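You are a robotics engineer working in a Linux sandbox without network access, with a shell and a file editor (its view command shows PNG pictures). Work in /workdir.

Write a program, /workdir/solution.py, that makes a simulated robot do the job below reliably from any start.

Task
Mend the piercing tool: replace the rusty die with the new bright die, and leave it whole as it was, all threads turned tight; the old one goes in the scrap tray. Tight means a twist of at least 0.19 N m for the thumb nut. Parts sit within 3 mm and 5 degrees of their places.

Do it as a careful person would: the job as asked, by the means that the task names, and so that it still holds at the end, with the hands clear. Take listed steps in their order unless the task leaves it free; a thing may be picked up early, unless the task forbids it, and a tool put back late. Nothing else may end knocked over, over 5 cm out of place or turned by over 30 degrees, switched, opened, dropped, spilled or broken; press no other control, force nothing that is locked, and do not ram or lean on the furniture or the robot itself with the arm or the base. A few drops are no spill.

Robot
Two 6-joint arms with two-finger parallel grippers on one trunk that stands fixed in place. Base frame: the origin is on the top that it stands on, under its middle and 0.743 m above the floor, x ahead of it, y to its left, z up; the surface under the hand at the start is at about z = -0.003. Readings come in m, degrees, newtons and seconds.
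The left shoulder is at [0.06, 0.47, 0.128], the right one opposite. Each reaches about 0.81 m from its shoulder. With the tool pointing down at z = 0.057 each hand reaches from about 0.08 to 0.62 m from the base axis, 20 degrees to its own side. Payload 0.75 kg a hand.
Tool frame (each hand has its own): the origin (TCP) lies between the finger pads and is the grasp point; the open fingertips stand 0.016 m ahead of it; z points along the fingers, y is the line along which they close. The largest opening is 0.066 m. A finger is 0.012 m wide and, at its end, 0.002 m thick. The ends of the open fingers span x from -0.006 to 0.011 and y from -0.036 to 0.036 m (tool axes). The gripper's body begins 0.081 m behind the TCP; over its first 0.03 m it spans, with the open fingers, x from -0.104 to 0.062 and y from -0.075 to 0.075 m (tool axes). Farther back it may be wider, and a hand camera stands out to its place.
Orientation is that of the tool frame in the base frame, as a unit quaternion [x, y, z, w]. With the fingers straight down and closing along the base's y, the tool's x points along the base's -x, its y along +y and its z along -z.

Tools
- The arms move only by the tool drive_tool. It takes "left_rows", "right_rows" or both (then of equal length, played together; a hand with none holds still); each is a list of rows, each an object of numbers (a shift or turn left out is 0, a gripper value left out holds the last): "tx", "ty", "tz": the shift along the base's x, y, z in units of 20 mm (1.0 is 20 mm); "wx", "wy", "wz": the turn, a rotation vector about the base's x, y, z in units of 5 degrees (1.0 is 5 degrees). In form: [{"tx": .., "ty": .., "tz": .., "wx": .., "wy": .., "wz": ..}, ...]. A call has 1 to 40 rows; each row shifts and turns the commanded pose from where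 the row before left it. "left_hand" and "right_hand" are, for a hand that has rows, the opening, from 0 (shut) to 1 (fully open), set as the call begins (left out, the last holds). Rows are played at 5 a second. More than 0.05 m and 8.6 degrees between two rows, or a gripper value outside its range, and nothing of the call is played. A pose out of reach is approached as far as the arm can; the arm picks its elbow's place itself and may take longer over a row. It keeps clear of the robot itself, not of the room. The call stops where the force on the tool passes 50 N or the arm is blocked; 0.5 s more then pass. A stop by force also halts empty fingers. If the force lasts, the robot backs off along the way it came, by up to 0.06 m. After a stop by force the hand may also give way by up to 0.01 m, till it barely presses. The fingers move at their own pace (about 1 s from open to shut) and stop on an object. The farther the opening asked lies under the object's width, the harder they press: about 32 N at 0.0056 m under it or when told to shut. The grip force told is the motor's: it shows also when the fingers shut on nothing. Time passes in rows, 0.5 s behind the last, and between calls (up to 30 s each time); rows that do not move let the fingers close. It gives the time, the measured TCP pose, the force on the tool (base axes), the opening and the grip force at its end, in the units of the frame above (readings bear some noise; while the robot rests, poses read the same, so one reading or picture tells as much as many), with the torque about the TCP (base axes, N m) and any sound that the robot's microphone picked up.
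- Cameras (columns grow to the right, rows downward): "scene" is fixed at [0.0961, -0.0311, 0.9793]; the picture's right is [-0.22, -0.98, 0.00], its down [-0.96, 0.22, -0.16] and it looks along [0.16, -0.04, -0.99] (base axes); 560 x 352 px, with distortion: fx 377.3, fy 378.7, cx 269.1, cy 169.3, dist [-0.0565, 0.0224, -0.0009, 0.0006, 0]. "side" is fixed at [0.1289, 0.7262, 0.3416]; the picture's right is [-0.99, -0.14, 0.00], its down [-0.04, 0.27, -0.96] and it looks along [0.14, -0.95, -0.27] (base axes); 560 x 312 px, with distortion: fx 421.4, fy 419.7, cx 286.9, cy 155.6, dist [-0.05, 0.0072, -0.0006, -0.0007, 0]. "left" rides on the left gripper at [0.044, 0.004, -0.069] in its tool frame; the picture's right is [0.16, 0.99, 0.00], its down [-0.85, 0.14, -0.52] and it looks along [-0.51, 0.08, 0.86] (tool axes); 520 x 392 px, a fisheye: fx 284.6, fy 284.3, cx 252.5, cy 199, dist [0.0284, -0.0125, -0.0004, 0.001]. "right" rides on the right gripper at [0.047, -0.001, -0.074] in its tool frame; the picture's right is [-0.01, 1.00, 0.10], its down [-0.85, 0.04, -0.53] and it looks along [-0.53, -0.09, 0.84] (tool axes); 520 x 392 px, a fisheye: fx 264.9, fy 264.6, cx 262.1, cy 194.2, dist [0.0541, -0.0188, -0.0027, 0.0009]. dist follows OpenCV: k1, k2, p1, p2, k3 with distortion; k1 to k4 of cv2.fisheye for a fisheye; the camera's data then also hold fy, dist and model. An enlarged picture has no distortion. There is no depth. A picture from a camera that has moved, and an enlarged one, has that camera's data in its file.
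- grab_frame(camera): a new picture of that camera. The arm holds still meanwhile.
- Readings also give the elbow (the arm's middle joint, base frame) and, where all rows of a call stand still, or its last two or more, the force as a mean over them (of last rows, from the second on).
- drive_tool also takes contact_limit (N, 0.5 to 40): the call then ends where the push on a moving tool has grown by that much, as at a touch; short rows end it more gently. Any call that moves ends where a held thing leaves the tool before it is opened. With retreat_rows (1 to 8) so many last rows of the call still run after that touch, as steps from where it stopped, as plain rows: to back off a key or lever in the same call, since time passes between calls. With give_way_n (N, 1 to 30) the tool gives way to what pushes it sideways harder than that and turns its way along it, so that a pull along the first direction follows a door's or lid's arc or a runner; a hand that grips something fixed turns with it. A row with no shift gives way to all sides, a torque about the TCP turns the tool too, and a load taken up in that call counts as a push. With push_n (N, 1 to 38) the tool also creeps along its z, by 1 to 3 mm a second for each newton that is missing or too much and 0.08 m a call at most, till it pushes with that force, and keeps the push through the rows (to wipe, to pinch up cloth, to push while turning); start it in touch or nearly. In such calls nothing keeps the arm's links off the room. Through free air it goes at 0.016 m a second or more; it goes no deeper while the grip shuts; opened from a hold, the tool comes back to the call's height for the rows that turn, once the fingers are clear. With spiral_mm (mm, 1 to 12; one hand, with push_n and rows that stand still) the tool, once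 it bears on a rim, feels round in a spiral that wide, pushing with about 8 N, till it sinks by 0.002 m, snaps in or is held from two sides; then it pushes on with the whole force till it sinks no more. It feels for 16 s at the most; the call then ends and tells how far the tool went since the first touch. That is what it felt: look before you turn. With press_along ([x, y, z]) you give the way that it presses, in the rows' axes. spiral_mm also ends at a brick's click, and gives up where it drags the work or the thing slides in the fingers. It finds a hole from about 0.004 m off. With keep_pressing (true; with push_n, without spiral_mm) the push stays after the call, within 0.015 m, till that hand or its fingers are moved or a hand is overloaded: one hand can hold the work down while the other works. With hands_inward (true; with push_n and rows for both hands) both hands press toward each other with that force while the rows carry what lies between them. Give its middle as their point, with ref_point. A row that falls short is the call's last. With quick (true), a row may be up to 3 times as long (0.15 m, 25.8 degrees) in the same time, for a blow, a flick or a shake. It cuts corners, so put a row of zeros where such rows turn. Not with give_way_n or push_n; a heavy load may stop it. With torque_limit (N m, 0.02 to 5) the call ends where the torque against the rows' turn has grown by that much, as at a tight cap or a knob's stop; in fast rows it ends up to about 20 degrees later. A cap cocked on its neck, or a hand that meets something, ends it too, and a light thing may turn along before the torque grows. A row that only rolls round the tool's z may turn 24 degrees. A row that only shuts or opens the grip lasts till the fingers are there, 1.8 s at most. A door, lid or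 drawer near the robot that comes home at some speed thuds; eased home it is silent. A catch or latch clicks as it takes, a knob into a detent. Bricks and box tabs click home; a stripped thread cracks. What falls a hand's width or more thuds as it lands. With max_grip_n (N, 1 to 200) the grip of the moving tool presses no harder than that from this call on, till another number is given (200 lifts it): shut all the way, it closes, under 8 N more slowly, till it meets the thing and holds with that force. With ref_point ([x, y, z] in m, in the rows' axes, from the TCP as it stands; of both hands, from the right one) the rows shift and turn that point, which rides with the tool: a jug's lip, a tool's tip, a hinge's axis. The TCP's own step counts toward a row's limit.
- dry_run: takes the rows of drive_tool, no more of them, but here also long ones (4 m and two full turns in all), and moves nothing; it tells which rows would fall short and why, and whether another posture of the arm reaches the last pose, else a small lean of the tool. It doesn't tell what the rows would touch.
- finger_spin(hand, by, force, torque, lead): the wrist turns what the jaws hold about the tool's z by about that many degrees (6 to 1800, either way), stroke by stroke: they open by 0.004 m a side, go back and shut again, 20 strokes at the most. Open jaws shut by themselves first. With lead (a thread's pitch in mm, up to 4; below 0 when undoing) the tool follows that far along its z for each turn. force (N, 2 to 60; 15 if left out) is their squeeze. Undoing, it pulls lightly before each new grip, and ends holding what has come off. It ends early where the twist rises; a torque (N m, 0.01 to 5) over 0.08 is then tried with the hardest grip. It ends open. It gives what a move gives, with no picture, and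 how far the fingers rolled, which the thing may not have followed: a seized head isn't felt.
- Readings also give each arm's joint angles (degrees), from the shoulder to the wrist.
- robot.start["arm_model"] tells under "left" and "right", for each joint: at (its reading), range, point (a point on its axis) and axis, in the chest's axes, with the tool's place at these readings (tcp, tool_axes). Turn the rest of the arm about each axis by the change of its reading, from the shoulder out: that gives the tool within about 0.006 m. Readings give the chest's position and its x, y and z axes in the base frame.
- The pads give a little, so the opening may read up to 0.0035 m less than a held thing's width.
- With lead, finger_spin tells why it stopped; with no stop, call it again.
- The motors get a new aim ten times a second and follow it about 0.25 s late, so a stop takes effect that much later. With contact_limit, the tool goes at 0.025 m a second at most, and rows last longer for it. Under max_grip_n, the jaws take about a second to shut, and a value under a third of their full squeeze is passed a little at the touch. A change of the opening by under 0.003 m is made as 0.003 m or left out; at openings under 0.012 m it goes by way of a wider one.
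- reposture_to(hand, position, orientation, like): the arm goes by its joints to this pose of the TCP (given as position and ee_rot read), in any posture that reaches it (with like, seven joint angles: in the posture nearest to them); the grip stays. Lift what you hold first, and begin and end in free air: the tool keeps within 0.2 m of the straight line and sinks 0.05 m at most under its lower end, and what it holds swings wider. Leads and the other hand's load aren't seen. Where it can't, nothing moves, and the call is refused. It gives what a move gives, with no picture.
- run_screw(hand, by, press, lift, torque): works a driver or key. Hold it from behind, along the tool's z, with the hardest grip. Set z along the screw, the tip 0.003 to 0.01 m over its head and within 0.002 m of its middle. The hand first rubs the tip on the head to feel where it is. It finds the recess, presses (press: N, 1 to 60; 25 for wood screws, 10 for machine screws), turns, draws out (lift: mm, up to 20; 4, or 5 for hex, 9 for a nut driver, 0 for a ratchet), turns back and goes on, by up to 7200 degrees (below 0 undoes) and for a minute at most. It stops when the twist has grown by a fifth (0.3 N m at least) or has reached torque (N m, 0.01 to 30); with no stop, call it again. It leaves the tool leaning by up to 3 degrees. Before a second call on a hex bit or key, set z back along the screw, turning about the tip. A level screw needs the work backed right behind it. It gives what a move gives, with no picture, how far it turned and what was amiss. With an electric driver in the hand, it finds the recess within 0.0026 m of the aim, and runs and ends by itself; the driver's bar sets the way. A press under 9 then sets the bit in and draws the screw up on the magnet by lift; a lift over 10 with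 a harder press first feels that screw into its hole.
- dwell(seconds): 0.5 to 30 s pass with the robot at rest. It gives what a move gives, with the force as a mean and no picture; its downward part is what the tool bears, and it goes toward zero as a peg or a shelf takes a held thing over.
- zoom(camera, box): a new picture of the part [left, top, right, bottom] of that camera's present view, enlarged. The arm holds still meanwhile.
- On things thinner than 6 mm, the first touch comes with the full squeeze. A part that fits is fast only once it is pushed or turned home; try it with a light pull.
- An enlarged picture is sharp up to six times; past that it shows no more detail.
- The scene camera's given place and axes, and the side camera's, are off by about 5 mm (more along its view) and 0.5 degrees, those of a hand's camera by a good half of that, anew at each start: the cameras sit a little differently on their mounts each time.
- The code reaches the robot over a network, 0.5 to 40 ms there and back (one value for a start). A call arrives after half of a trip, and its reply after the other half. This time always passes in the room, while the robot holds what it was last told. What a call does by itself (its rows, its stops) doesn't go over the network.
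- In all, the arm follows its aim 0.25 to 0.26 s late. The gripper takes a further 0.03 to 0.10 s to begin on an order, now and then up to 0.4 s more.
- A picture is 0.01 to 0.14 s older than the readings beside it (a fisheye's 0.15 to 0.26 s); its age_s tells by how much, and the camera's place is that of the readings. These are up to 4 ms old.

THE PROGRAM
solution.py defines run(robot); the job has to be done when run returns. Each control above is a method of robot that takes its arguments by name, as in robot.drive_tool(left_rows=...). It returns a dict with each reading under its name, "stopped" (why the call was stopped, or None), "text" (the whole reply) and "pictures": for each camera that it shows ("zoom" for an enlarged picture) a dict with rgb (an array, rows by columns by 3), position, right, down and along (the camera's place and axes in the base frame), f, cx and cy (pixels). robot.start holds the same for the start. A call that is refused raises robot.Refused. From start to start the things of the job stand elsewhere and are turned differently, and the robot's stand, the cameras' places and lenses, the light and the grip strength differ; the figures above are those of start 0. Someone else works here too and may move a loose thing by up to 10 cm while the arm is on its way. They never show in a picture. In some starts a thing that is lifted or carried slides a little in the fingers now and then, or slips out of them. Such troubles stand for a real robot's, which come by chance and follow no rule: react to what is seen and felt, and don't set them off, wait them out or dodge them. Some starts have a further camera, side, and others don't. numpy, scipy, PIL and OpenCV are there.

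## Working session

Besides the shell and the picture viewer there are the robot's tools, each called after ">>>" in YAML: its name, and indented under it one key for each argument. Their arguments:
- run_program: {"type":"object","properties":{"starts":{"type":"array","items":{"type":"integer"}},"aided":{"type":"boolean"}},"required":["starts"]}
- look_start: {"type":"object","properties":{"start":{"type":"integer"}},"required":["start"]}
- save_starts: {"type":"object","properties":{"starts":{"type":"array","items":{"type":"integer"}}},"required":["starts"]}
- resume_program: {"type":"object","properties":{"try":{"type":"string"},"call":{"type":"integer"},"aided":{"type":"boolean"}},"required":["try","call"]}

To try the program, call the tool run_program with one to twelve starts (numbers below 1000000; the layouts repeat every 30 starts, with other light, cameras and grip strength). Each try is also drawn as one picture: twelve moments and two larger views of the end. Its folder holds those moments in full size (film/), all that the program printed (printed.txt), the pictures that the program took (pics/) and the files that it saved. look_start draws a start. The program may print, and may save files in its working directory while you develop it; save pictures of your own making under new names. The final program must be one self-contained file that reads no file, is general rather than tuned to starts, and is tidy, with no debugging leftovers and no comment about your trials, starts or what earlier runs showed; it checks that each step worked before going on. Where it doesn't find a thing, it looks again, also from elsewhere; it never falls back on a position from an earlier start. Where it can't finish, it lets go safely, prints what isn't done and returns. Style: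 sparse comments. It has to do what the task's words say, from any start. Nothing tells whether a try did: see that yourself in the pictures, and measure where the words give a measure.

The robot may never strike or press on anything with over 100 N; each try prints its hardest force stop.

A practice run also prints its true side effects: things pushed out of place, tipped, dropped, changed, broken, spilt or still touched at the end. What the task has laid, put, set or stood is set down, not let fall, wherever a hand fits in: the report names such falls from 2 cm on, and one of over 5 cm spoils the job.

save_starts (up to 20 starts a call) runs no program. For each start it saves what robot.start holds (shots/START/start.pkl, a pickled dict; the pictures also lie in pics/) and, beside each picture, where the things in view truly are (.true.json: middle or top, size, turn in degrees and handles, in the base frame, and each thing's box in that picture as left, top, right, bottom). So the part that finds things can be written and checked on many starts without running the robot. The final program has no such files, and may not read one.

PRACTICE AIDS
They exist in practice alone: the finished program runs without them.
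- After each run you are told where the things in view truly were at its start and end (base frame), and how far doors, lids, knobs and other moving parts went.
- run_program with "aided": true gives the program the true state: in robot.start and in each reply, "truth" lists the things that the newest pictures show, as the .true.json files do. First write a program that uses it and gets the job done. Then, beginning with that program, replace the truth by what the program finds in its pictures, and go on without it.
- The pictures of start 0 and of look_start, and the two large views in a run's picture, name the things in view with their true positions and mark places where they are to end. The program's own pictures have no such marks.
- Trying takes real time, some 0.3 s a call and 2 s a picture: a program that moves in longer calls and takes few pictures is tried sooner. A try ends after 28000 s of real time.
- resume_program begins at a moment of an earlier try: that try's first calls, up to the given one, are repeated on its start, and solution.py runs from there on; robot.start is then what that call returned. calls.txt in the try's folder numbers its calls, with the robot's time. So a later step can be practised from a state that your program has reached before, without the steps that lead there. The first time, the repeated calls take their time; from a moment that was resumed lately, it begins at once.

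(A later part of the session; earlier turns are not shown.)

View /tmp/sc0.png

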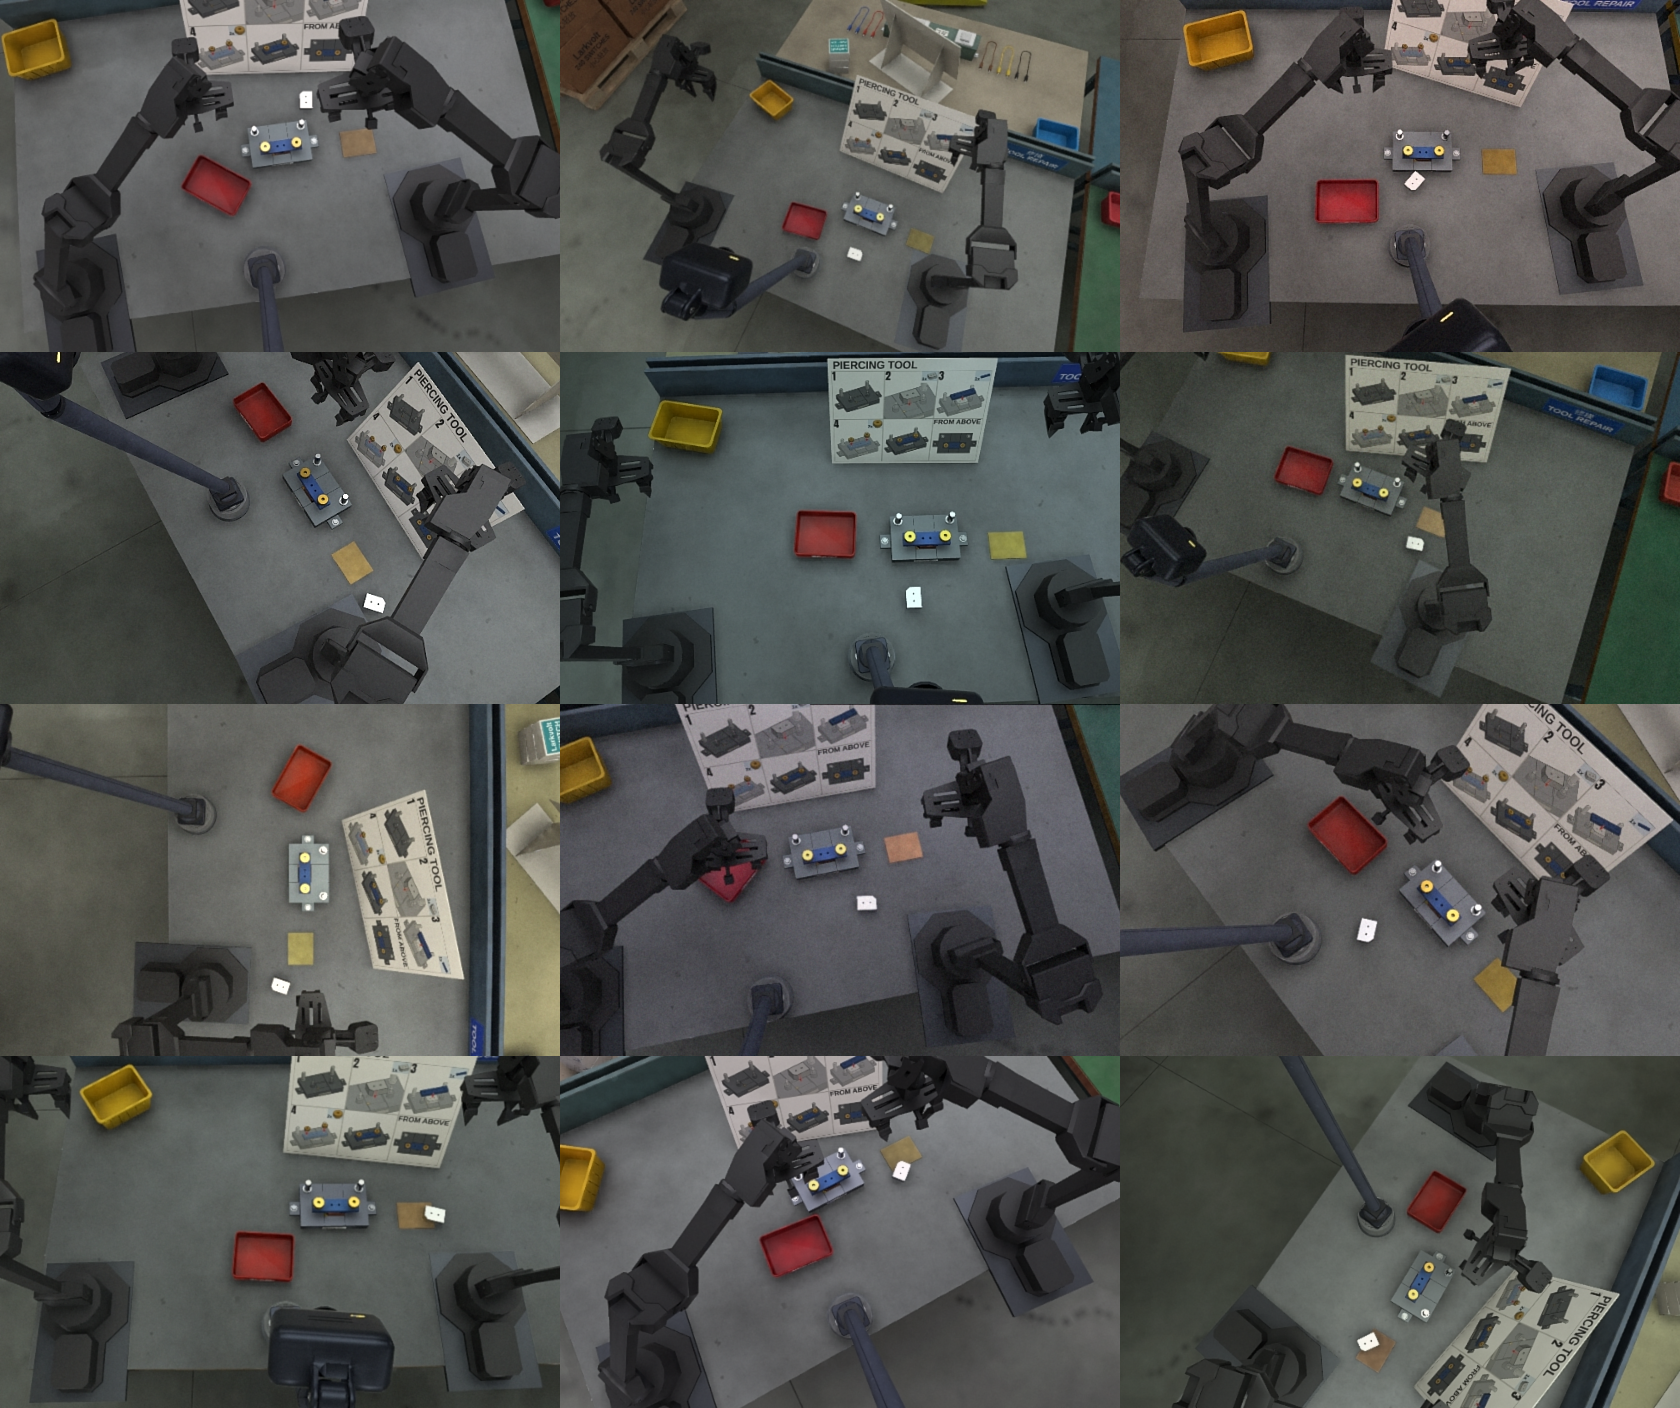

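View /tmp/sc1.png

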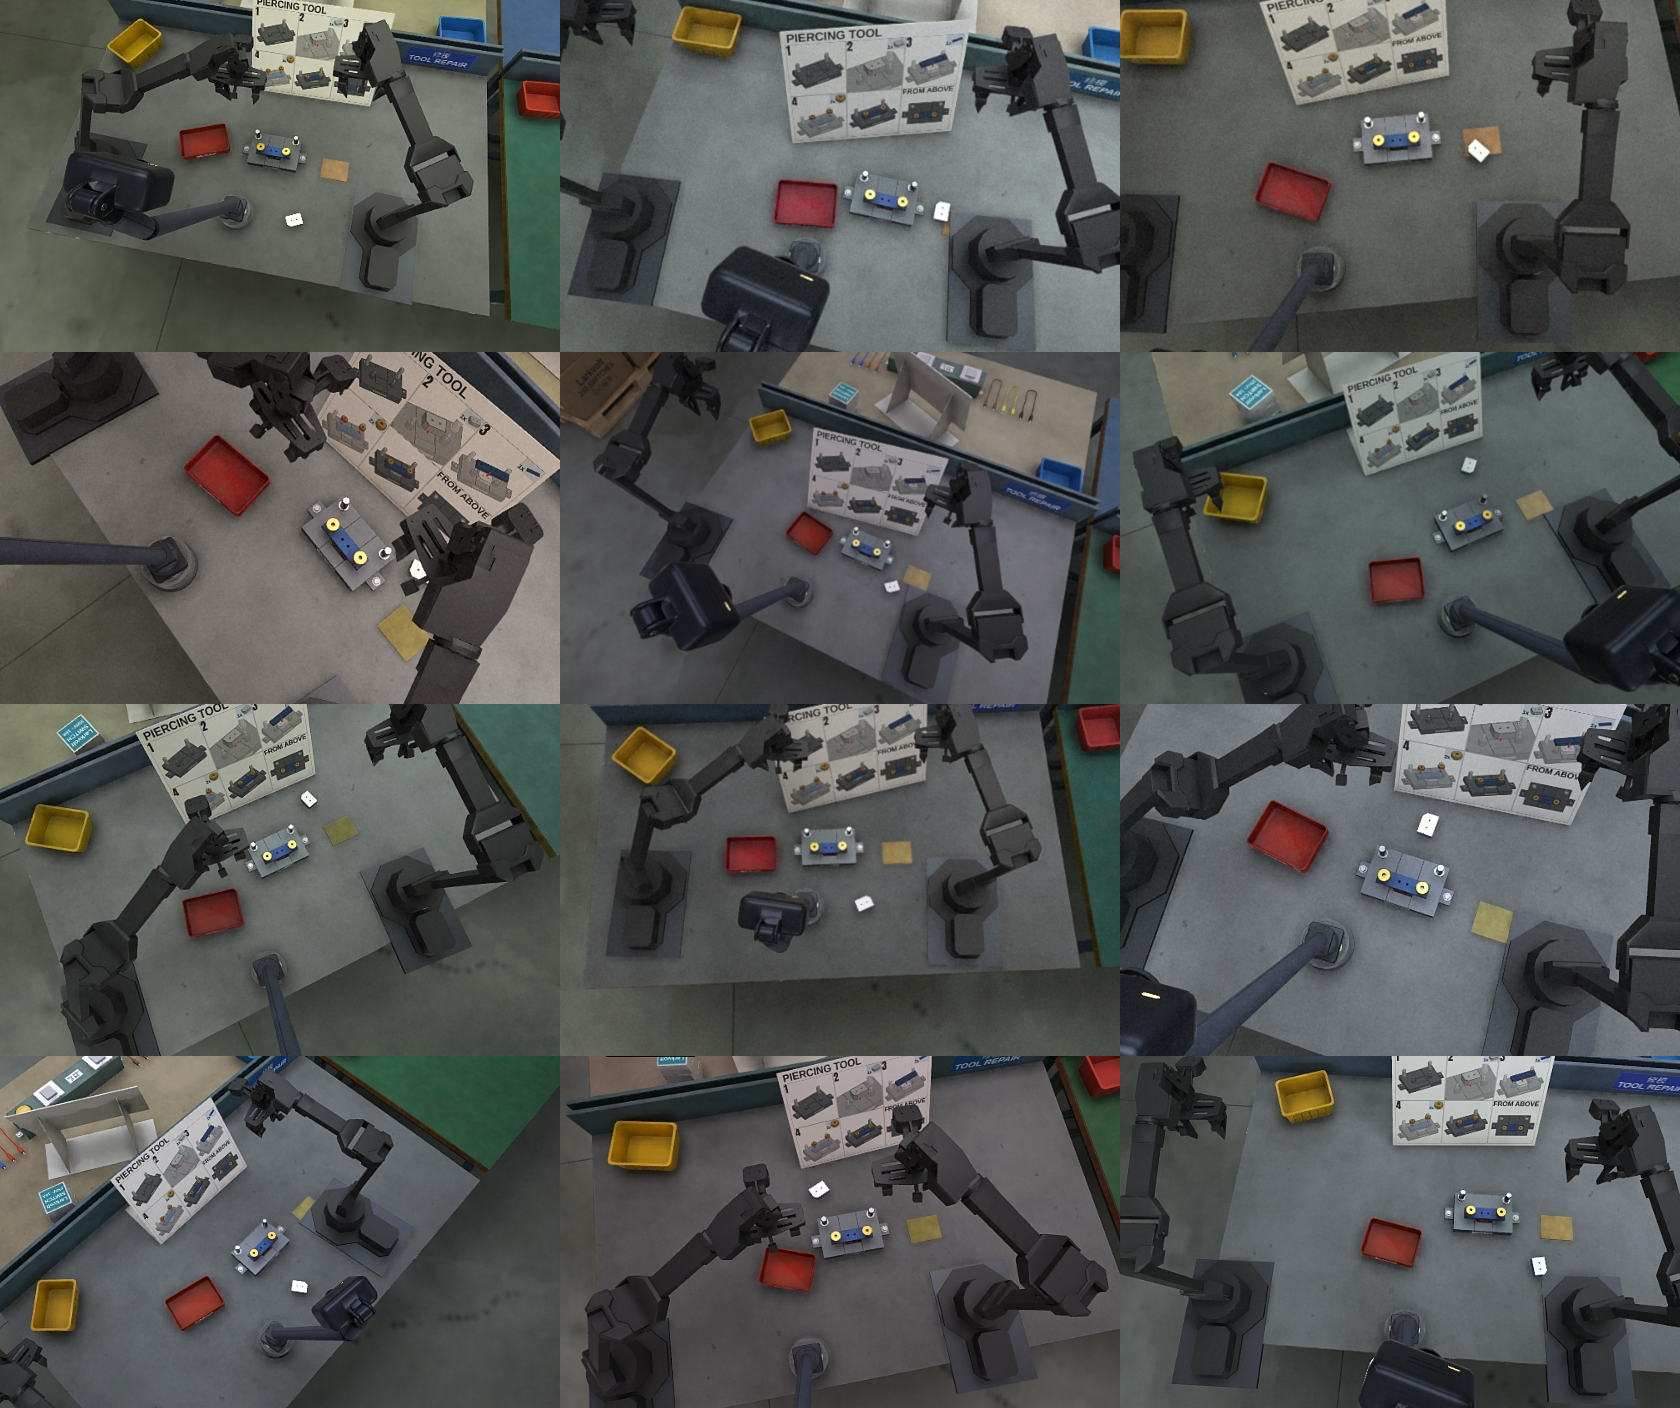

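View /tmp/sc2.png

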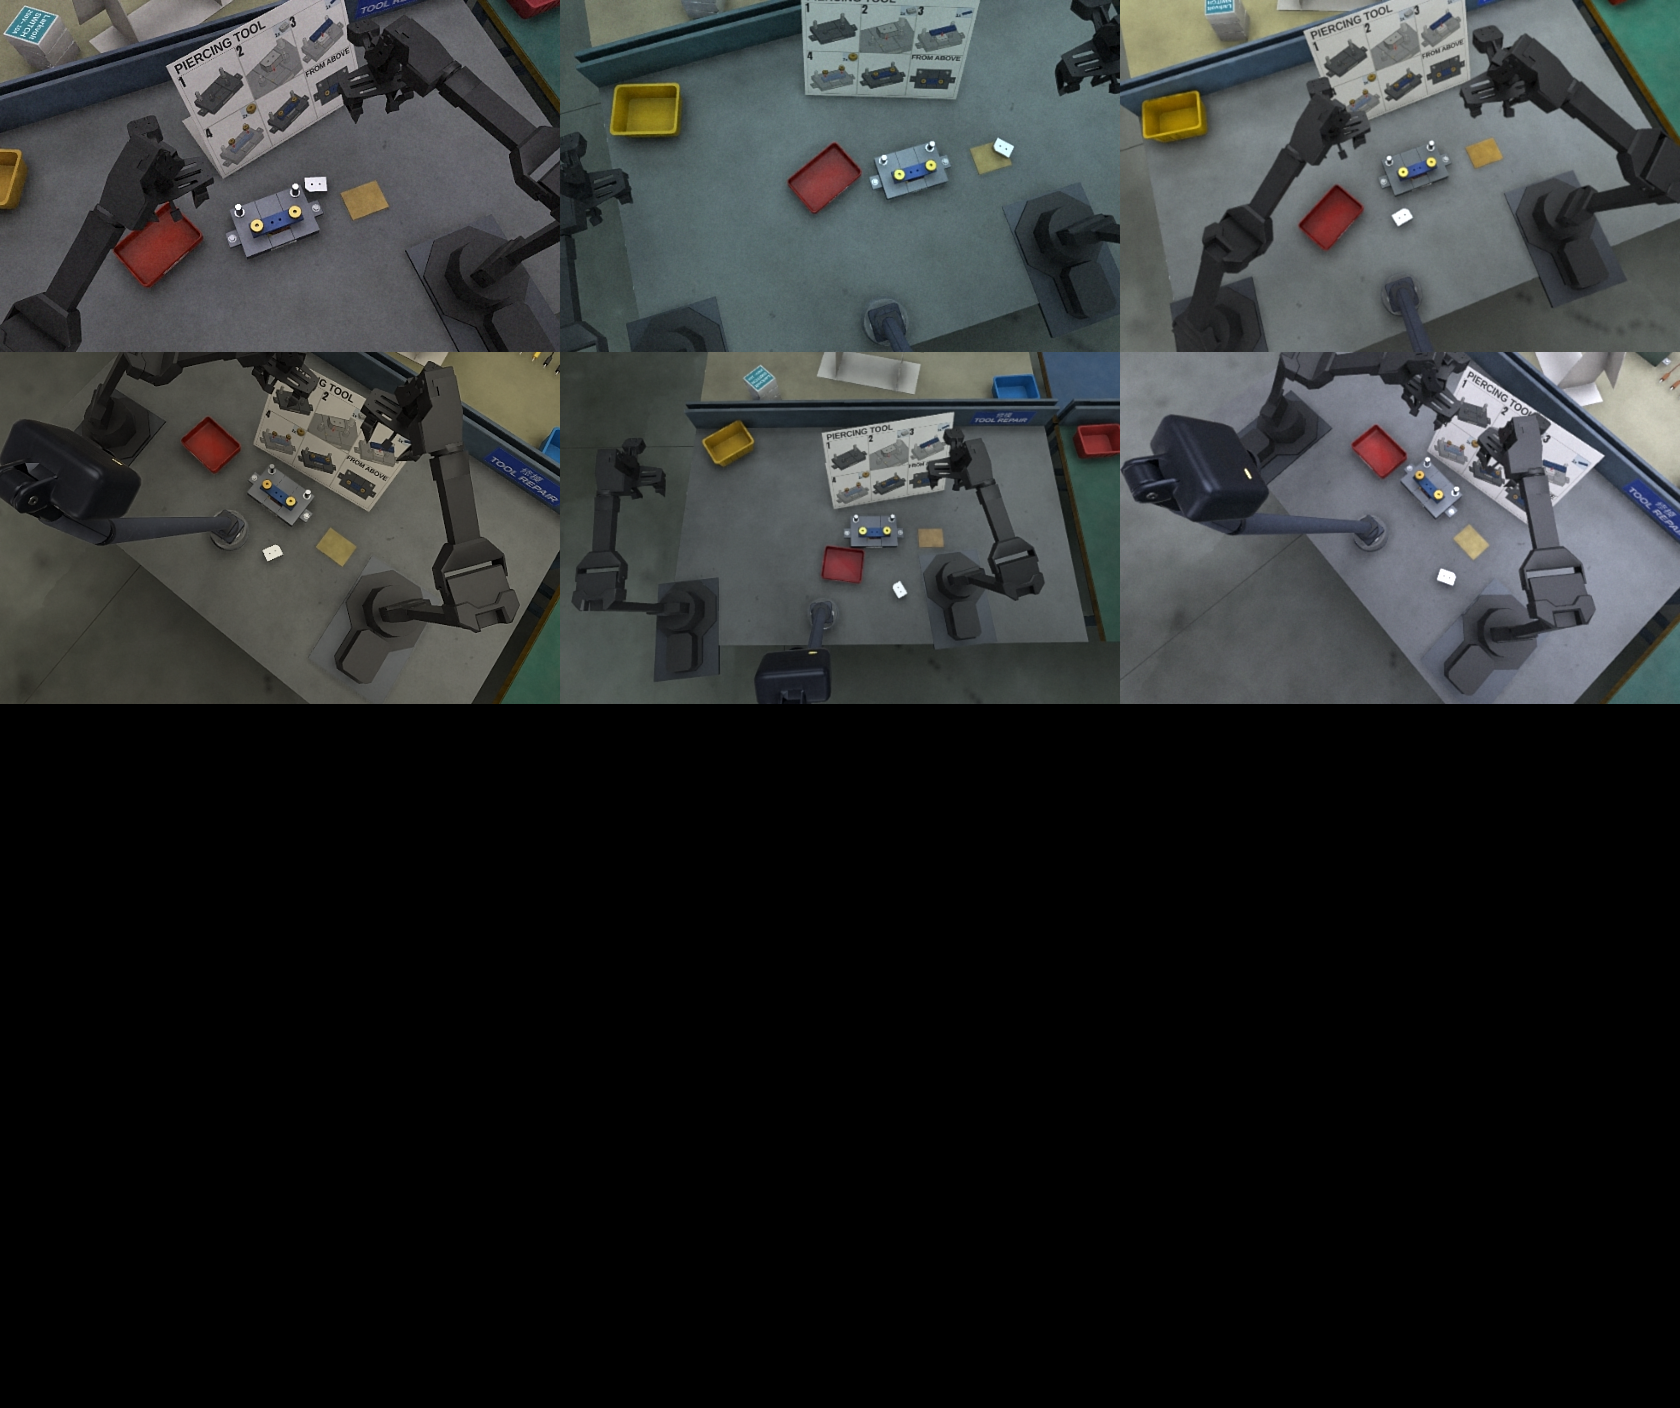

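```bash
cd /workdir; cat > solution.py <<'E'
import numpy as np
from PIL import Image
def run(robot):
    def z(cam,box,name):
        r=robot.zoom(camera=cam,box=box)
        p=r['pictures']['zoom']
        print(name,{k:(v if k!='rgb' else v.shape) for k,v in p.items()})
        Image.fromarray(p['rgb']).save(name+'.png')
        return r
    r=z('scene',[262,0,440,115],'leaf')
    print(r['text']); print([k for k in r]); print(r.get('truth'))
    z('scene',[268,15,328,70],'leaf1')
    z('scene',[320,15,380,70],'leaf2')
    z('scene',[373,15,433,70],'leaf3')
    z('scene',[268,60,328,115],'leaf4')
    z('scene',[318,60,378,115],'leaf5')
    z('scene',[366,60,426,115],'leaf6')
    z('scene',[315,150,420,220],'tool')
    z('scene',[335,230,375,262],'die')
    r=robot.grab_frame(camera='side')
    print(r['text'])
E
python3 -c "
import json
for t in json.load(open('shots/4/pics/000_side.true.json'))['things']: print(t)"
```

```text
{'name': 'bright die', 'centre': [0.122, -0.12, 0.002], 'size': [0.05, 0.036, 0.02], 'yaw': 174.0, 'tilt': 0, 'foot_top_z': [-0.008, 0.011], 'box': [259, 241, 288, 262]}
{'name': 'stripper plate', 'centre': [0.254, -0.173, 0.036], 'size': [0.115, 0.032, 0.012], 'yaw': -96.0, 'tilt': 0, 'foot_top_z': [0.03, 0.042], 'box': [302, 210, 352, 230]}
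{'name': 'thumb nut', 'centre': [0.259, -0.13, 0.052], 'size': [0.028, 0.028, 0.017], 'yaw': 45.0, 'tilt': 0, 'foot_top_z': [0.044, 0.061], 'box': [305, 202, 317, 213]}
{'name': 'thumb nut', 'centre': [0.249, -0.215, 0.051], 'size': [0.028, 0.028, 0.017], 'yaw': -96.0, 'tilt': 0, 'foot_top_z': [0.042, 0.059], 'box': [336, 212, 350, 223]}
{'name': 'rusty die', 'centre': [0.254, -0.173, 0.02], 'size': [0.05, 0.036, 0.02], 'yaw': -96.0, 'tilt': 0, 'foot_top_z': [0.01, 0.03], 'box': [315, 221, 338, 233]}
{'name': 'scrap tray', 'top': [0.31, 0.07, -0.004], 'size': [0.144, 0.11], 'yaw': -100.0}
{'name': 'die bench bin', 'centre': [0.658, 0.402, 0.02], 'size': [0.166, 0.113, 0.057], 'yaw': -108.0, 'tilt': 0, 'foot_top_z': [-0.008, 0.049], 'box': [214, 141, 264, 168]}
{'name': 'tool leaflet', 'centre': [0.574, -0.177, 0.116], 'size': [0.393, 0.18, 0.248], 'yaw': -98.0, 'tilt': 0, 'foot_top_z': [-0.008, 0.24], 'box': [305, 103, 446, 220]}
```

>>> run_program:
  starts: [4]
  aided: true

```text
start 4: the program ran to its end; ended at 1 s after 10 calls; force stops 0; side effects: none; picture: runs/003_start4/film.png
truly, at the start (base frame, m): bright die middle [0.122, -0.12, 0.002], turned 174.0 degrees; stripper plate middle [0.254, -0.173, 0.036], turned -96.0 degrees; thumb nut middle [0.259, -0.13, 0.052], turned 45.0 degrees; thumb nut middle [0.249, -0.215, 0.051], turned -96.0 degrees; rusty die middle [0.254, -0.173, 0.02], turned -96.0 degrees; scrap tray top [0.31, 0.07, -0.004], turned -100.0 degrees; die bench bin middle [0.658, 0.402, 0.02], turned -108.0 degrees; tool leaflet middle [0.574, -0.177, 0.116], turned -98.0 degrees
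truly, at the end (base frame, m): bright die middle [0.122, -0.12, 0.002], turned 174.0 degrees; stripper plate middle [0.254, -0.173, 0.036], turned -96.0 degrees; thumb nut middle [0.259, -0.13, 0.052], turned 45.0 degrees; thumb nut middle [0.249, -0.215, 0.051], turned -96.0 degrees; rusty die middle [0.254, -0.173, 0.02], turned -96.0 degrees; scrap tray top [0.31, 0.07, -0.004], turned -100.0 degrees; die bench bin middle [0.658, 0.402, 0.02], turned -108.0 degrees; tool leaflet middle [0.574, -0.177, 0.116], turned -98.0 degrees
, 'top': [0.31, 0.07, -0.004], 'size': [0.144, 0.11], 'yaw': -100.0}, {'name': 'die bench bin', 'centre': [0.658, 0.402, 0.02], 'size': [0.166, 0.113, 0.057], 'yaw': -108.0, 'tilt': 0, 'foot_top_z': [-0.008, 0.049]}, {'name': 'tool leaflet', 'centre': [0.574, -0.177, 0.116], 'size': [0.393, 0.18, 0.248], 'yaw': -98.0, 'tilt': 0, 'foot_top_z': [-0.008, 0.24]}]
leaf1 {'position': array([-0.0741,  0.0466,  1.1058]), 'right': array([-0.1351, -0.9908,  0.    ]), 'down': array([-0.934 ,  0.1273, -0.3339]), 'along': array([ 0.3308, -0.0451, -0.9426]), 'f': 2930.7, 'cx': 272.3, 'cy': 1041.1, 'age_s': 0.063, 'rgb': (350, 560, 3)}
leaf2 {'position': array([-0.0741,  0.0466,  1.1058]), 'right': array([-0.1351, -0.9908,  0.    ]), 'down': array([-0.934 ,  0.1273, -0.3339]), 'along': array([ 0.3308, -0.0451, -0.9426]), 'f': 2926.2, 'cx': -57.9, 'cy': 1040.0, 'age_s': 0.106, 'rgb': (350, 560, 3)}
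leaf3 {'position': array([-0.0741,  0.0466,  1.1058]), 'right': array([-0.1351, -0.9908,  0.    ]), 'down': array([-0.934 ,  0.1273, -0.3339]), 'along': array([ 0.3308, -0.0451, -0.9426]), 'f': 2917.0, 'cx': -392.9, 'cy': 1038.4, 'age_s': 0.073, 'rgb': (350, 560, 3)}
leaf4 {'position': array([-0.0741,  0.0466,  1.1058]), 'right': array([-0.1351, -0.9908,  0.    ]), 'down': array([-0.934 ,  0.1273, -0.3339]), 'along': array([ 0.3308, -0.0451, -0.9426]), 'f': 2944.5, 'cx': 272.5, 'cy': 758.1, 'age_s': 0.051, 'rgb': (350, 560, 3)}
leaf5 {'position': array([-0.0741,  0.0466,  1.1058]), 'right': array([-0.1351, -0.9908,  0.    ]), 'down': array([-0.934 ,  0.1273, -0.3339]), 'along': array([ 0.3308, -0.0451, -0.9426]), 'f': 2939.9, 'cx': -46.2, 'cy': 757.5, 'age_s': 0.094, 'rgb': (350, 560, 3)}
leaf6 {'position': array([-0.0741,  0.0466,  1.1058]), 'right': array([-0.1351, -0.9908,  0.    ]), 'down': array([-0.934 ,  0.1273, -0.3339]), 'along': array([ 0.3308, -0.0451, -0.9426]), 'f': 2935.3, 'cx': -351.6, 'cy': 756.9, 'age_s': 0.072, 'rgb': (350, 560, 3)}
tool {'position': array([-0.0741,  0.0466,  1.1058]), 'right': array([-0.1351, -0.9908,  0.    ]), 'down': array([-0.934 ,  0.1273, -0.3339]), 'along': array([ 0.3308, -0.0451, -0.9426]), 'f': 2315.6, 'cx': -74.6, 'cy': 146.3, 'age_s': 0.059, 'rgb': (350, 560, 3)}
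die {'position': array([-0.0741,  0.0466,  1.1058]), 'right': array([-0.1351, -0.9908,  0.    ]), 'down': array([-0.934 ,  0.1273, -0.3339]), 'along': array([ 0.3308, -0.0451, -0.9426]), 'f': 5055.7, 'cx': -356.9, 'cy': -552.0, 'age_s': 0.046, 'rgb': (350, 560, 3)}
taken
```

```bash
cd /workdir; ls -R runs/003_start4 | head -50; cat runs/003_start4/calls.txt; head -c 1500 runs/003_start4/printed.txt; cat > mont.py <<'E'
import sys
from PIL import Image, ImageDraw
def mont(files,out,cols=3,scale=1.0):
    ims=[Image.open(f).convert('RGB') for f in files]
    w=int(max(i.width for i in ims)*scale);h=int(max(i.height for i in ims)*scale)
    W=Image.new('RGB',(w*min(cols,len(ims)),h*((len(ims)+cols-1)//cols)))
    for k,i in enumerate(ims):
        i=i.resize((int(i.width*scale),int(i.height*scale)),Image.LANCZOS)
        ImageDraw.Draw(i).text((3,3),'/'.join(files[k].split('/')[-3:]),fill=(255,255,0))
        W.paste(i,(w*(k%cols),h*(k//cols)))
    W.save(out)
if __name__=='__main__':
    mont(sys.argv[4:],sys.argv[1],int(sys.argv[2]),float(sys.argv[3]))
E
cd runs/003_start4; python3 ../../mont.py /tmp/m.png 3 1 leaf*.png tool.png die.png
```

```text
runs/003_start4:
calls.txt
die.png
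film
film.png
leaf.png
leaf1.png
leaf2.png
leaf3.png
leaf4.png
leaf5.png
leaf6.png
pics
printed.txt
solution.py
tool.png

runs/003_start4/film:
00_0s.png
01_0s.png
02_0s.png
03_0s.png
04_0s.png
05_0s.png
06_1s.png
07_1s.png
08_1s.png
09_1s.png
10_1s.png
11_1s.png

runs/003_start4/pics:
000_left.json
000_left.png
000_right.json
000_right.png
000_scene.json
000_scene.png
000_side.json
000_side.png
001_zoom.json
001_zoom.png
002_zoom.json
002_zoom.png
003_zoom.json
003_zoom.png
004_zoom.json
004_zoom.png
005_zoom.json
005_zoom.png
1 0.0 s zoom
2 0.1 s zoom
3 0.2 s zoom
4 0.3 s zoom
5 0.5 s zoom
6 0.6 s zoom
7 0.7 s zoom
8 0.8 s zoom
9 0.9 s zoom
10 1.0 s grab_frame
leaf {'position': array([-0.0741,  0.0466,  1.1058]), 'right': array([-0.1351, -0.9908,  0.    ]), 'down': array([-0.934 ,  0.1273, -0.3339]), 'along': array([ 0.3308, -0.0451, -0.9426]), 'f': 1398.7, 'cx': 114.9, 'cy': 543.8, 'age_s': 0.095, 'rgb': (350, 560, 3)}
3.03 times; it has an f, cx and cy of its own
['stopped', 'text', '3.03 times; it has an f, cx and cy of its own', 'truth', 'pictures']
[{'name': 'bright die', 'centre': [0.122, -0.12, 0.002], 'size': [0.05, 0.036, 0.02], 'yaw': 174.0, 'tilt': 0, 'foot_top_z': [-0.008, 0.011]}, {'name': 'stripper plate', 'centre': [0.254, -0.173, 0.036], 'size': [0.115, 0.032, 0.012], 'yaw': -96.0, 'tilt': 0, 'foot_top_z': [0.03, 0.042]}, {'name': 'thumb nut', 'centre': [0.259, -0.13, 0.052], 'size': [0.028, 0.028, 0.017], 'yaw': 45.0, 'tilt': 0, 'foot_top_z': [0.044, 0.061]}, {'name': 'thumb nut', 'centre': [0.249, -0.215, 0.051], 'size': [0.028, 0.028, 0.017], 'yaw': -96.0, 'tilt': 0, 'foot_top_z': [0.042, 0.059]}, {'name': 'rusty die', 'centre': [0.254, -0.173, 0.02], 'size': [0.05, 0.036, 0.02], 'yaw': -96.0, 'tilt': 0, 'foot_top_z': [0.01, 0.03]}, {'name': 'scrap tray',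 'top': [0.31, 0.07, -0.004], 'size': [0.144, 0.11], 'yaw': -100.0}, {'name': 'die bench bin', 'centre': [0.658, 0.402, 0.02], 'size': [0.166, 0.113, 0.057], 'yaw': -108.0, 'tilt': 0, 'foot_top_z': [-0.008, 0.049]}, {'name': 'tool leaflet', 'centre': [0.574, -0.177, 0.116], 'size': [0.393, 0.18, 0.248], 'yaw': -98.0, 'tilt': 0, 'foot_top_z': [-0.008, 0.24]}]
leaf
```

View /tmp/m.png

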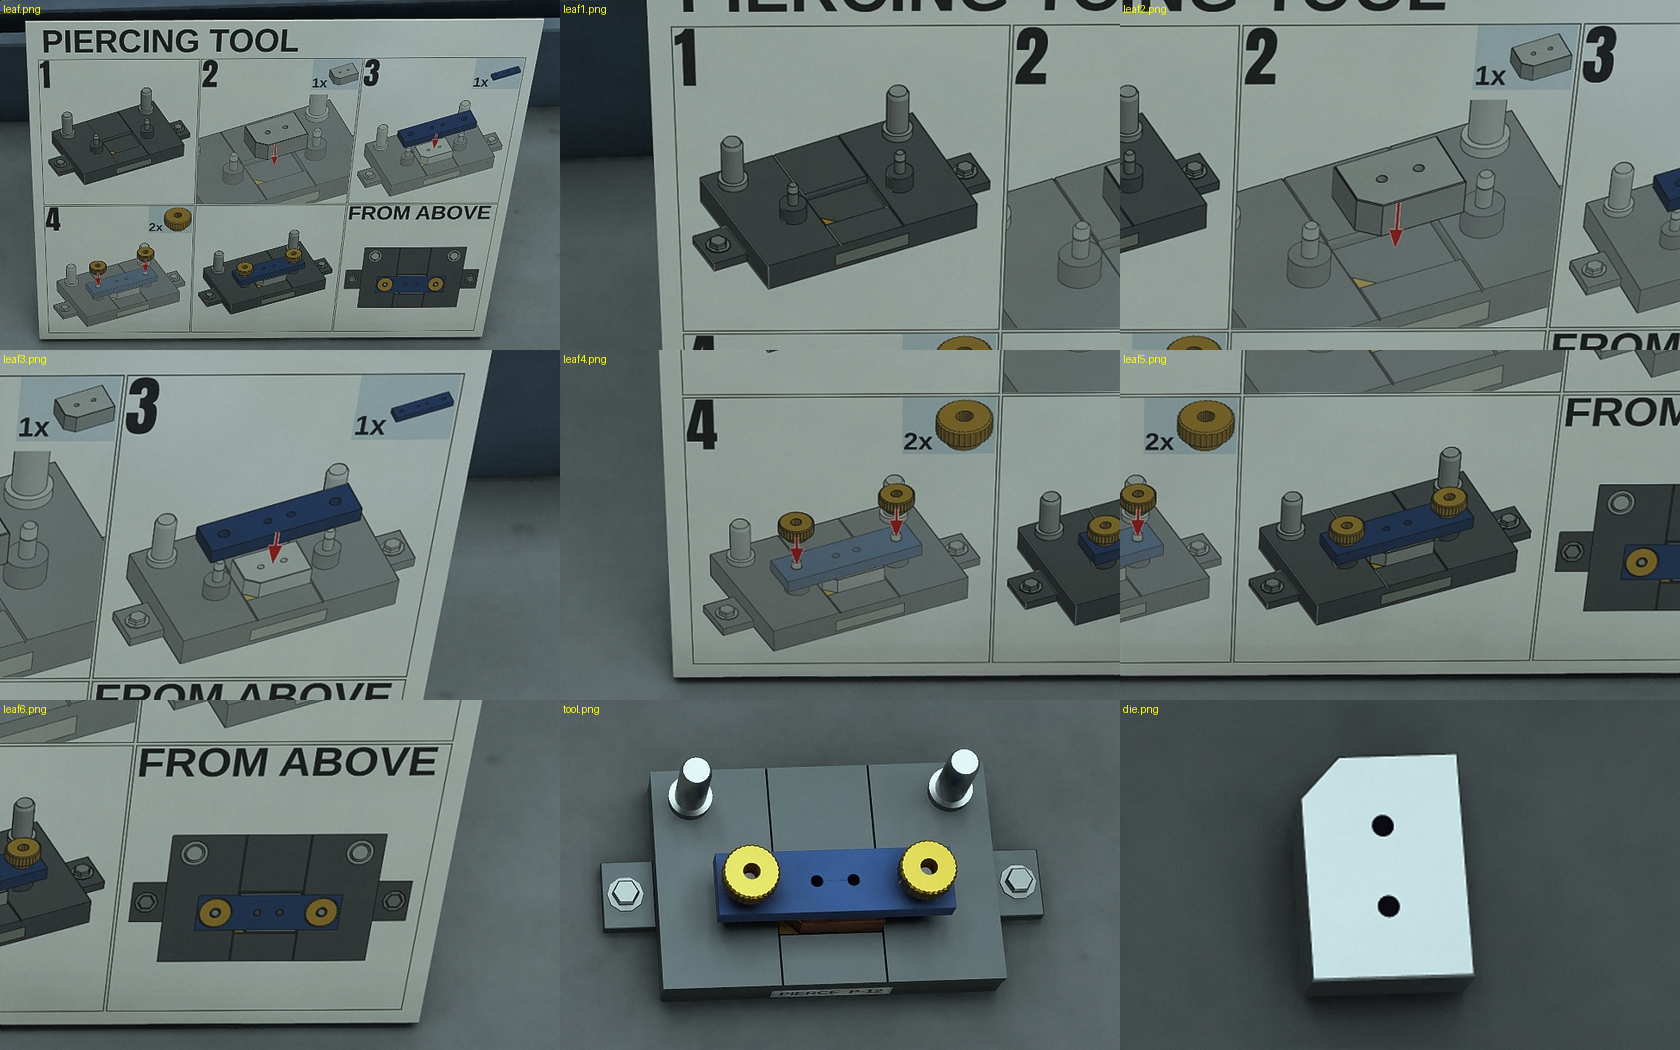

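```bash
mkdir -p /workdir/dev; cd /workdir; cat > dev/lib0.py <<'E'
import numpy as np, pickle, cv2
from PIL import Image
from scipy.spatial.transform import Rotation as Rot
np.set_printoptions(precision=4,suppress=True,linewidth=200)
DOWN=np.diag([-1.,1,-1])
def rz(d): return Rot.from_euler('z',d,degrees=True).as_matrix()
def project(p,X):
    X=np.atleast_2d(X)-p['position']
    x,y,z=X@p['right'],X@p['down'],X@p['along']
    m=p.get('model'); fy=p.get('fy',p['f'])
    if m=='fisheye':
        r=np.hypot(x,y)+1e-12; t=np.arctan2(r,z); k=p['dist']
        td=t*(1+k[0]*t**2+k[1]*t**4+k[2]*t**6+k[3]*t**8); a,b=x*td/r,y*td/r
    else:
        a,b=x/z,y/z
        if m=='radial':
            k1,k2,p1,p2,k3=p['dist']; r2=a*a+b*b; g=1+k1*r2+k2*r2**2+k3*r2**3
            a,b=a*g+2*p1*a*b+p2*(r2+2*a*a),b*g+p1*(r2+2*b*b)+2*p2*a*b
    return np.stack([p['f']*a+p['cx'],fy*b+p['cy']],-1)
class B:
    def __init__(s,robot,side='right'):
        s.r=robot; s.side=side; s.last=robot.start; s.log=[]; s.n=0
        s.cams=dict(robot.start.get('pictures',{}))
        s.cp=s.p.copy(); s.cR=s.R.copy()
    @property
    def p(s): return np.array(s.last[s.side+'_position'])
    @property
    def R(s): return Rot.from_quat(s.last[s.side+'_ee_rot']).as_matrix()
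    def show(s,tag=''):
        l=s.last;d=s.side
        print(tag,'t',l['time'],'p',s.p,'err mm',((s.p-s.cp)*1e3).round(1),'rot',np.degrees(Rot.from_matrix(s.R@s.cR.T).as_rotvec()).round(1),'F',l[d+'_wrist_force'],'T',l[d+'_torque'],'w',l[d+'_gripper_width'],l[d+'_gripper_force'],'q',l[d+'_joint angles'],l['stopped'])
    def drive(s,rows,hand=None,**k):
        a={s.side+'_rows':rows}
        if hand is not None: a[s.side+'_hand']=hand
        s.last=s.r.drive_tool(**a,**k); return s.last
    def go(s,p,R=None,step=0.03,hand=None,rest=0,**k):
        R=s.cR if R is None else R
        d=np.array(p)-s.cp; w=np.degrees(Rot.from_matrix(R@s.cR.T).as_rotvec())
        n=int(max(1,np.ceil(np.linalg.norm(d)/step),np.ceil(np.linalg.norm(w)/8)))
        row=dict(zip(['tx','ty','tz','wx','wy','wz'],map(float,np.r_[d/n/0.02,w/n/5])))
        s.cp=np.array(p,float); s.cR=R
        return s.drive([row]*n+[{}]*rest,hand,**k)
    def keep(s,name,p):
        s.n+=1
        Image.fromarray(p['rgb']).save(f'{s.n:03d}_{name}.png')
        pickle.dump(dict(pic=p,state={k:v for k,v in s.last.items() if k!='pictures'}),open(f'{s.n:03d}_{name}.pkl','wb'))
    def grab(s,cam,name):
        r=s.r.grab_frame(camera=cam); p=r['pictures'][cam]; s.truth=r.get('truth'); s.cams[cam]=p; s.keep(name,p); return p
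    def zoom(s,cam,box,name):
        r=s.r.zoom(camera=cam,box=[int(round(v)) for v in box]); p=r['pictures']['zoom']; s.truth=r.get('truth'); s.keep(name,p); return p
    def zoomat(s,cam,X,half,name):
        c=s.cams[cam]; u,v=project(c,X)[0]; h=half*c['f']/((X-c['position'])@c['along']); a=c['rgb'].shape[0]/c['rgb'].shape[1]
        return s.zoom(cam,[u-h,v-h*a,u+h,v+h*a],name)
def thing(T,n): return [t for t in T if t['name']==n]
E
cat > dev/e1.py <<'E'
def run(robot):
    b=B(robot); T=robot.start['truth']
    c=np.array(thing(T,'stripper plate')[0]['centre']); yaw=thing(T,'stripper plate')[0]['yaw']+90
    b.show('start')
    r=b.go(c+[0,0,0.12],rz(yaw)@DOWN); b.show('a'); print(r['text'],list(r),list(r.get('pictures',{})))
    b.drive([{}]); b.show('rest')
    b.drive([{}]*3); b.show('rest')
    b.grab('right','h')
    for i in range(8):
        b.go(b.cp+[0.001,0,0]); b.show('x+1')
    for i in range(8):
        b.go(b.cp+[-0.001,0,0]); b.show('x-1')
    for i in range(6):
        b.go(b.cp+[0,0,0.001]); b.show('z+1')
    for i in range(6):
        b.go(b.cp+[0,0,-0.001]); b.show('z-1')
    b.grab('right','h')
    b.go(c+[0,0,0.06]); b.show('low')
    b.grab('right','h')
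    b.zoom('right',[100,40,420,280],'hz')
    b.zoomat('side',c+[0,0,0.04],0.12,'side')
    b.go(c+[0,0,0.06],rz(yaw+90)@DOWN); b.show('turn')
    b.grab('right','h')
    b.zoomat('side',c+[0,0,0.04],0.12,'side')
    b.zoomat('scene',c+[0,0,0.04],0.15,'scene')
    b.drive([{}],hand=0); b.show('shut')
    b.grab('right','h')
    b.zoom('right',[200,120,320,210],'hz')
    b.zoomat('side',c+[0,0,0.06],0.06,'side')
    b.drive([{}],hand=0.5); b.show('half')
    b.grab('right','h')
    b.zoomat('side',c+[0,0,0.06],0.06,'side')
E
cat dev/lib0.py dev/e1.py > solution.py
```

```text
(no output)
```

>>> run_program:
  starts: [4]
  aided: true

```text
start 4: the program ran to its end; ended at 32 s after 48 calls; force stops 0; side effects: none; picture: runs/004_start4/film.png
truly, at the start (base frame, m): bright die middle [0.122, -0.12, 0.002], turned 174.0 degrees; stripper plate middle [0.254, -0.173, 0.036], turned -96.0 degrees; thumb nut middle [0.259, -0.13, 0.052], turned 45.0 degrees; thumb nut middle [0.249, -0.215, 0.051], turned -96.0 degrees; rusty die middle [0.254, -0.173, 0.02], turned -96.0 degrees; scrap tray top [0.31, 0.07, -0.004], turned -100.0 degrees; die bench bin middle [0.658, 0.402, 0.02], turned -108.0 degrees; tool leaflet middle [0.574, -0.177, 0.116], turned -98.0 degrees
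truly, at the end (base frame, m): bright die middle [0.122, -0.12, 0.002], turned 174.0 degrees; stripper plate middle [0.254, -0.173, 0.036], turned -96.0 degrees; thumb nut middle [0.259, -0.13, 0.052], turned 45.0 degrees; thumb nut middle [0.249, -0.215, 0.051], turned -96.0 degrees; rusty die middle [0.254, -0.173, 0.02], turned -96.0 degrees; scrap tray top [0.31, 0.07, -0.004], turned -100.0 degrees; scrap tray middle [0.31, 0.07, 0.006], turned -100.0 degrees; tool leaflet middle [0.574, -0.177, 0.116], turned -98.0 degrees; die bench bin middle [0.658, 0.402, 0.02], turned -108.0 degrees
.01, 0.01] w 0.0659 0.1 q [57.0, 1.0, 0.0, 103.2, -0.6, 76.6, 63.2] None
z+1 t 18.7 p [ 0.2532 -0.1757  0.1532] err mm [-0.8 -2.7 -6.8] rot [-1.1  0.1 -0.1] F [1.0, 1.5, -0.5] T [0.08, 0.02, 0.03] w 0.0659 0.1 q [57.0, 1.0, 0.0, 103.2, -0.6, 76.8, 63.2] None
z+1 t 19.4 p [ 0.2532 -0.1759  0.1535] err mm [-0.8 -2.9 -7.5] rot [-1.1  0.1 -0.1] F [1.5, 0.8, -0.9] T [0.07, 0.03, 0.02] w 0.0659 0.0 q [57.0, 1.0, 0.0, 103.2, -0.6, 76.8, 63.2] None
z+1 t 20.1 p [ 0.2528 -0.1773  0.1537] err mm [-1.2 -4.3 -8.3] rot [-1.6  0.1 -0.2] F [1.1, -0.9, -2.5] T [0.04, 0.02, -0.01] w 0.0659 0.2 q [57.1, 1.0, 0.0, 103.2, -0.8, 77.2, 63.4] None
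z-1 t 20.8 p [ 0.2528 -0.1774  0.1541] err mm [-1.2 -4.4 -6.9] rot [-1.6  0.1 -0.2] F [1.2, 0.5, -1.2] T [-0.04, 0.06, 0.05] w 0.0659 0.0 q [57.1, 0.9, 0.0, 103.2, -0.8, 77.2, 63.4] None
z-1 t 21.5 p [ 0.2532 -0.1768  0.1541] err mm [-0.8 -3.8 -5.9] rot [-1.4 -0.  -0.2] F [-0.4, -0.9, -1.5] T [-0.03, 0.0, -0.01] w 0.0659 0.0 q [57.1, 0.9, 0.0, 103.2, -0.8, 77.0, 63.4] None
z-1 t 22.2 p [ 0.2535 -0.1762  0.154 ] err mm [-0.5 -3.2 -5. ] rot [-1.3 -0.2 -0.2] F [0.9, 0.9, -1.7] T [-0.03, 0.06, 0.05] w 0.0659 0.0 q [57.1, 0.9, 0.0, 103.2, -0.8, 76.8, 63.4] None
z-1 t 22.9 p [ 0.2537 -0.1757  0.154 ] err mm [-0.3 -2.7 -4. ] rot [-1.2 -0.3 -0.2] F [1.9, 3.1, -0.4] T [-0.07, 0.05, 0.05] w 0.0659 0.0 q [57.1, 0.9, 0.0, 103.2, -0.8, 76.6, 63.5] None
z-1 t 23.6 p [ 0.2537 -0.1756  0.154 ] err mm [-0.3 -2.6 -3. ] rot [-1.  -0.3 -0.2] F [1.6, 2.5, 0.2] T [-0.04, 0.05, 0.04] w 0.0659 0.0 q [57.1, 0.9, 0.0, 103.2, -0.8, 76.6, 63.5] None
z-1 t 24.3 p [ 0.2541 -0.1746  0.154 ] err mm [ 0.1 -1.6 -2. ] rot [-0.8 -0.4 -0.2] F [2.5, 1.9, 0.8] T [-0.03, 0.08, 0.01] w 0.0659 0.0 q [57.2, 0.9, 0.0, 103.2, -0.8, 76.4, 63.5] None
low t 25.4 p [ 0.253  -0.1756  0.099 ] err mm [-1.  -2.6  3. ] rot [-0.3 -0.8 -0.1] F [0.4, 0.5, 0.9] T [-0.02, 0.01, 0.02] w 0.0659 0.0 q [57.2, 3.7, 0.0, 110.9, -0.8, 65.2, 63.6] None
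turn t 28.7 p [ 0.2517 -0.1741  0.097 ] err mm [-2.3 -1.1  1. ] rot [ 0.5  0.3 -0.6] F [-0.1, -0.1, 1.5] T [0.04, 0.02, -0.07] w 0.0659 0.1 q [56.8, 3.9, 0.0, 111.1, 0.5, 64.7, -26.9] None
shut t 30.5 p [ 0.2509 -0.1737  0.0966] err mm [-3.1 -0.7  0.6] rot [0.6 0.5 0.2] F [-0.3, -0.4, 0.5] T [-0.02, -0.06, -0.01] w 0.0 25.1 q [56.8, 3.9, 0.0, 111.1, 0.8, 64.8, -27.7] None
half t 32.2 p [ 0.2515 -0.1741  0.0965] err mm [-2.5 -1.1  0.5] rot [0.5 0.3 0.2] F [-0.2, 0.4, 1.2] T [0.02, 0.02, -0.02] w 0.033 0.1 q [56.8, 3.9, 0.0, 111.1, 0.6, 64.8, -27.7] None
```

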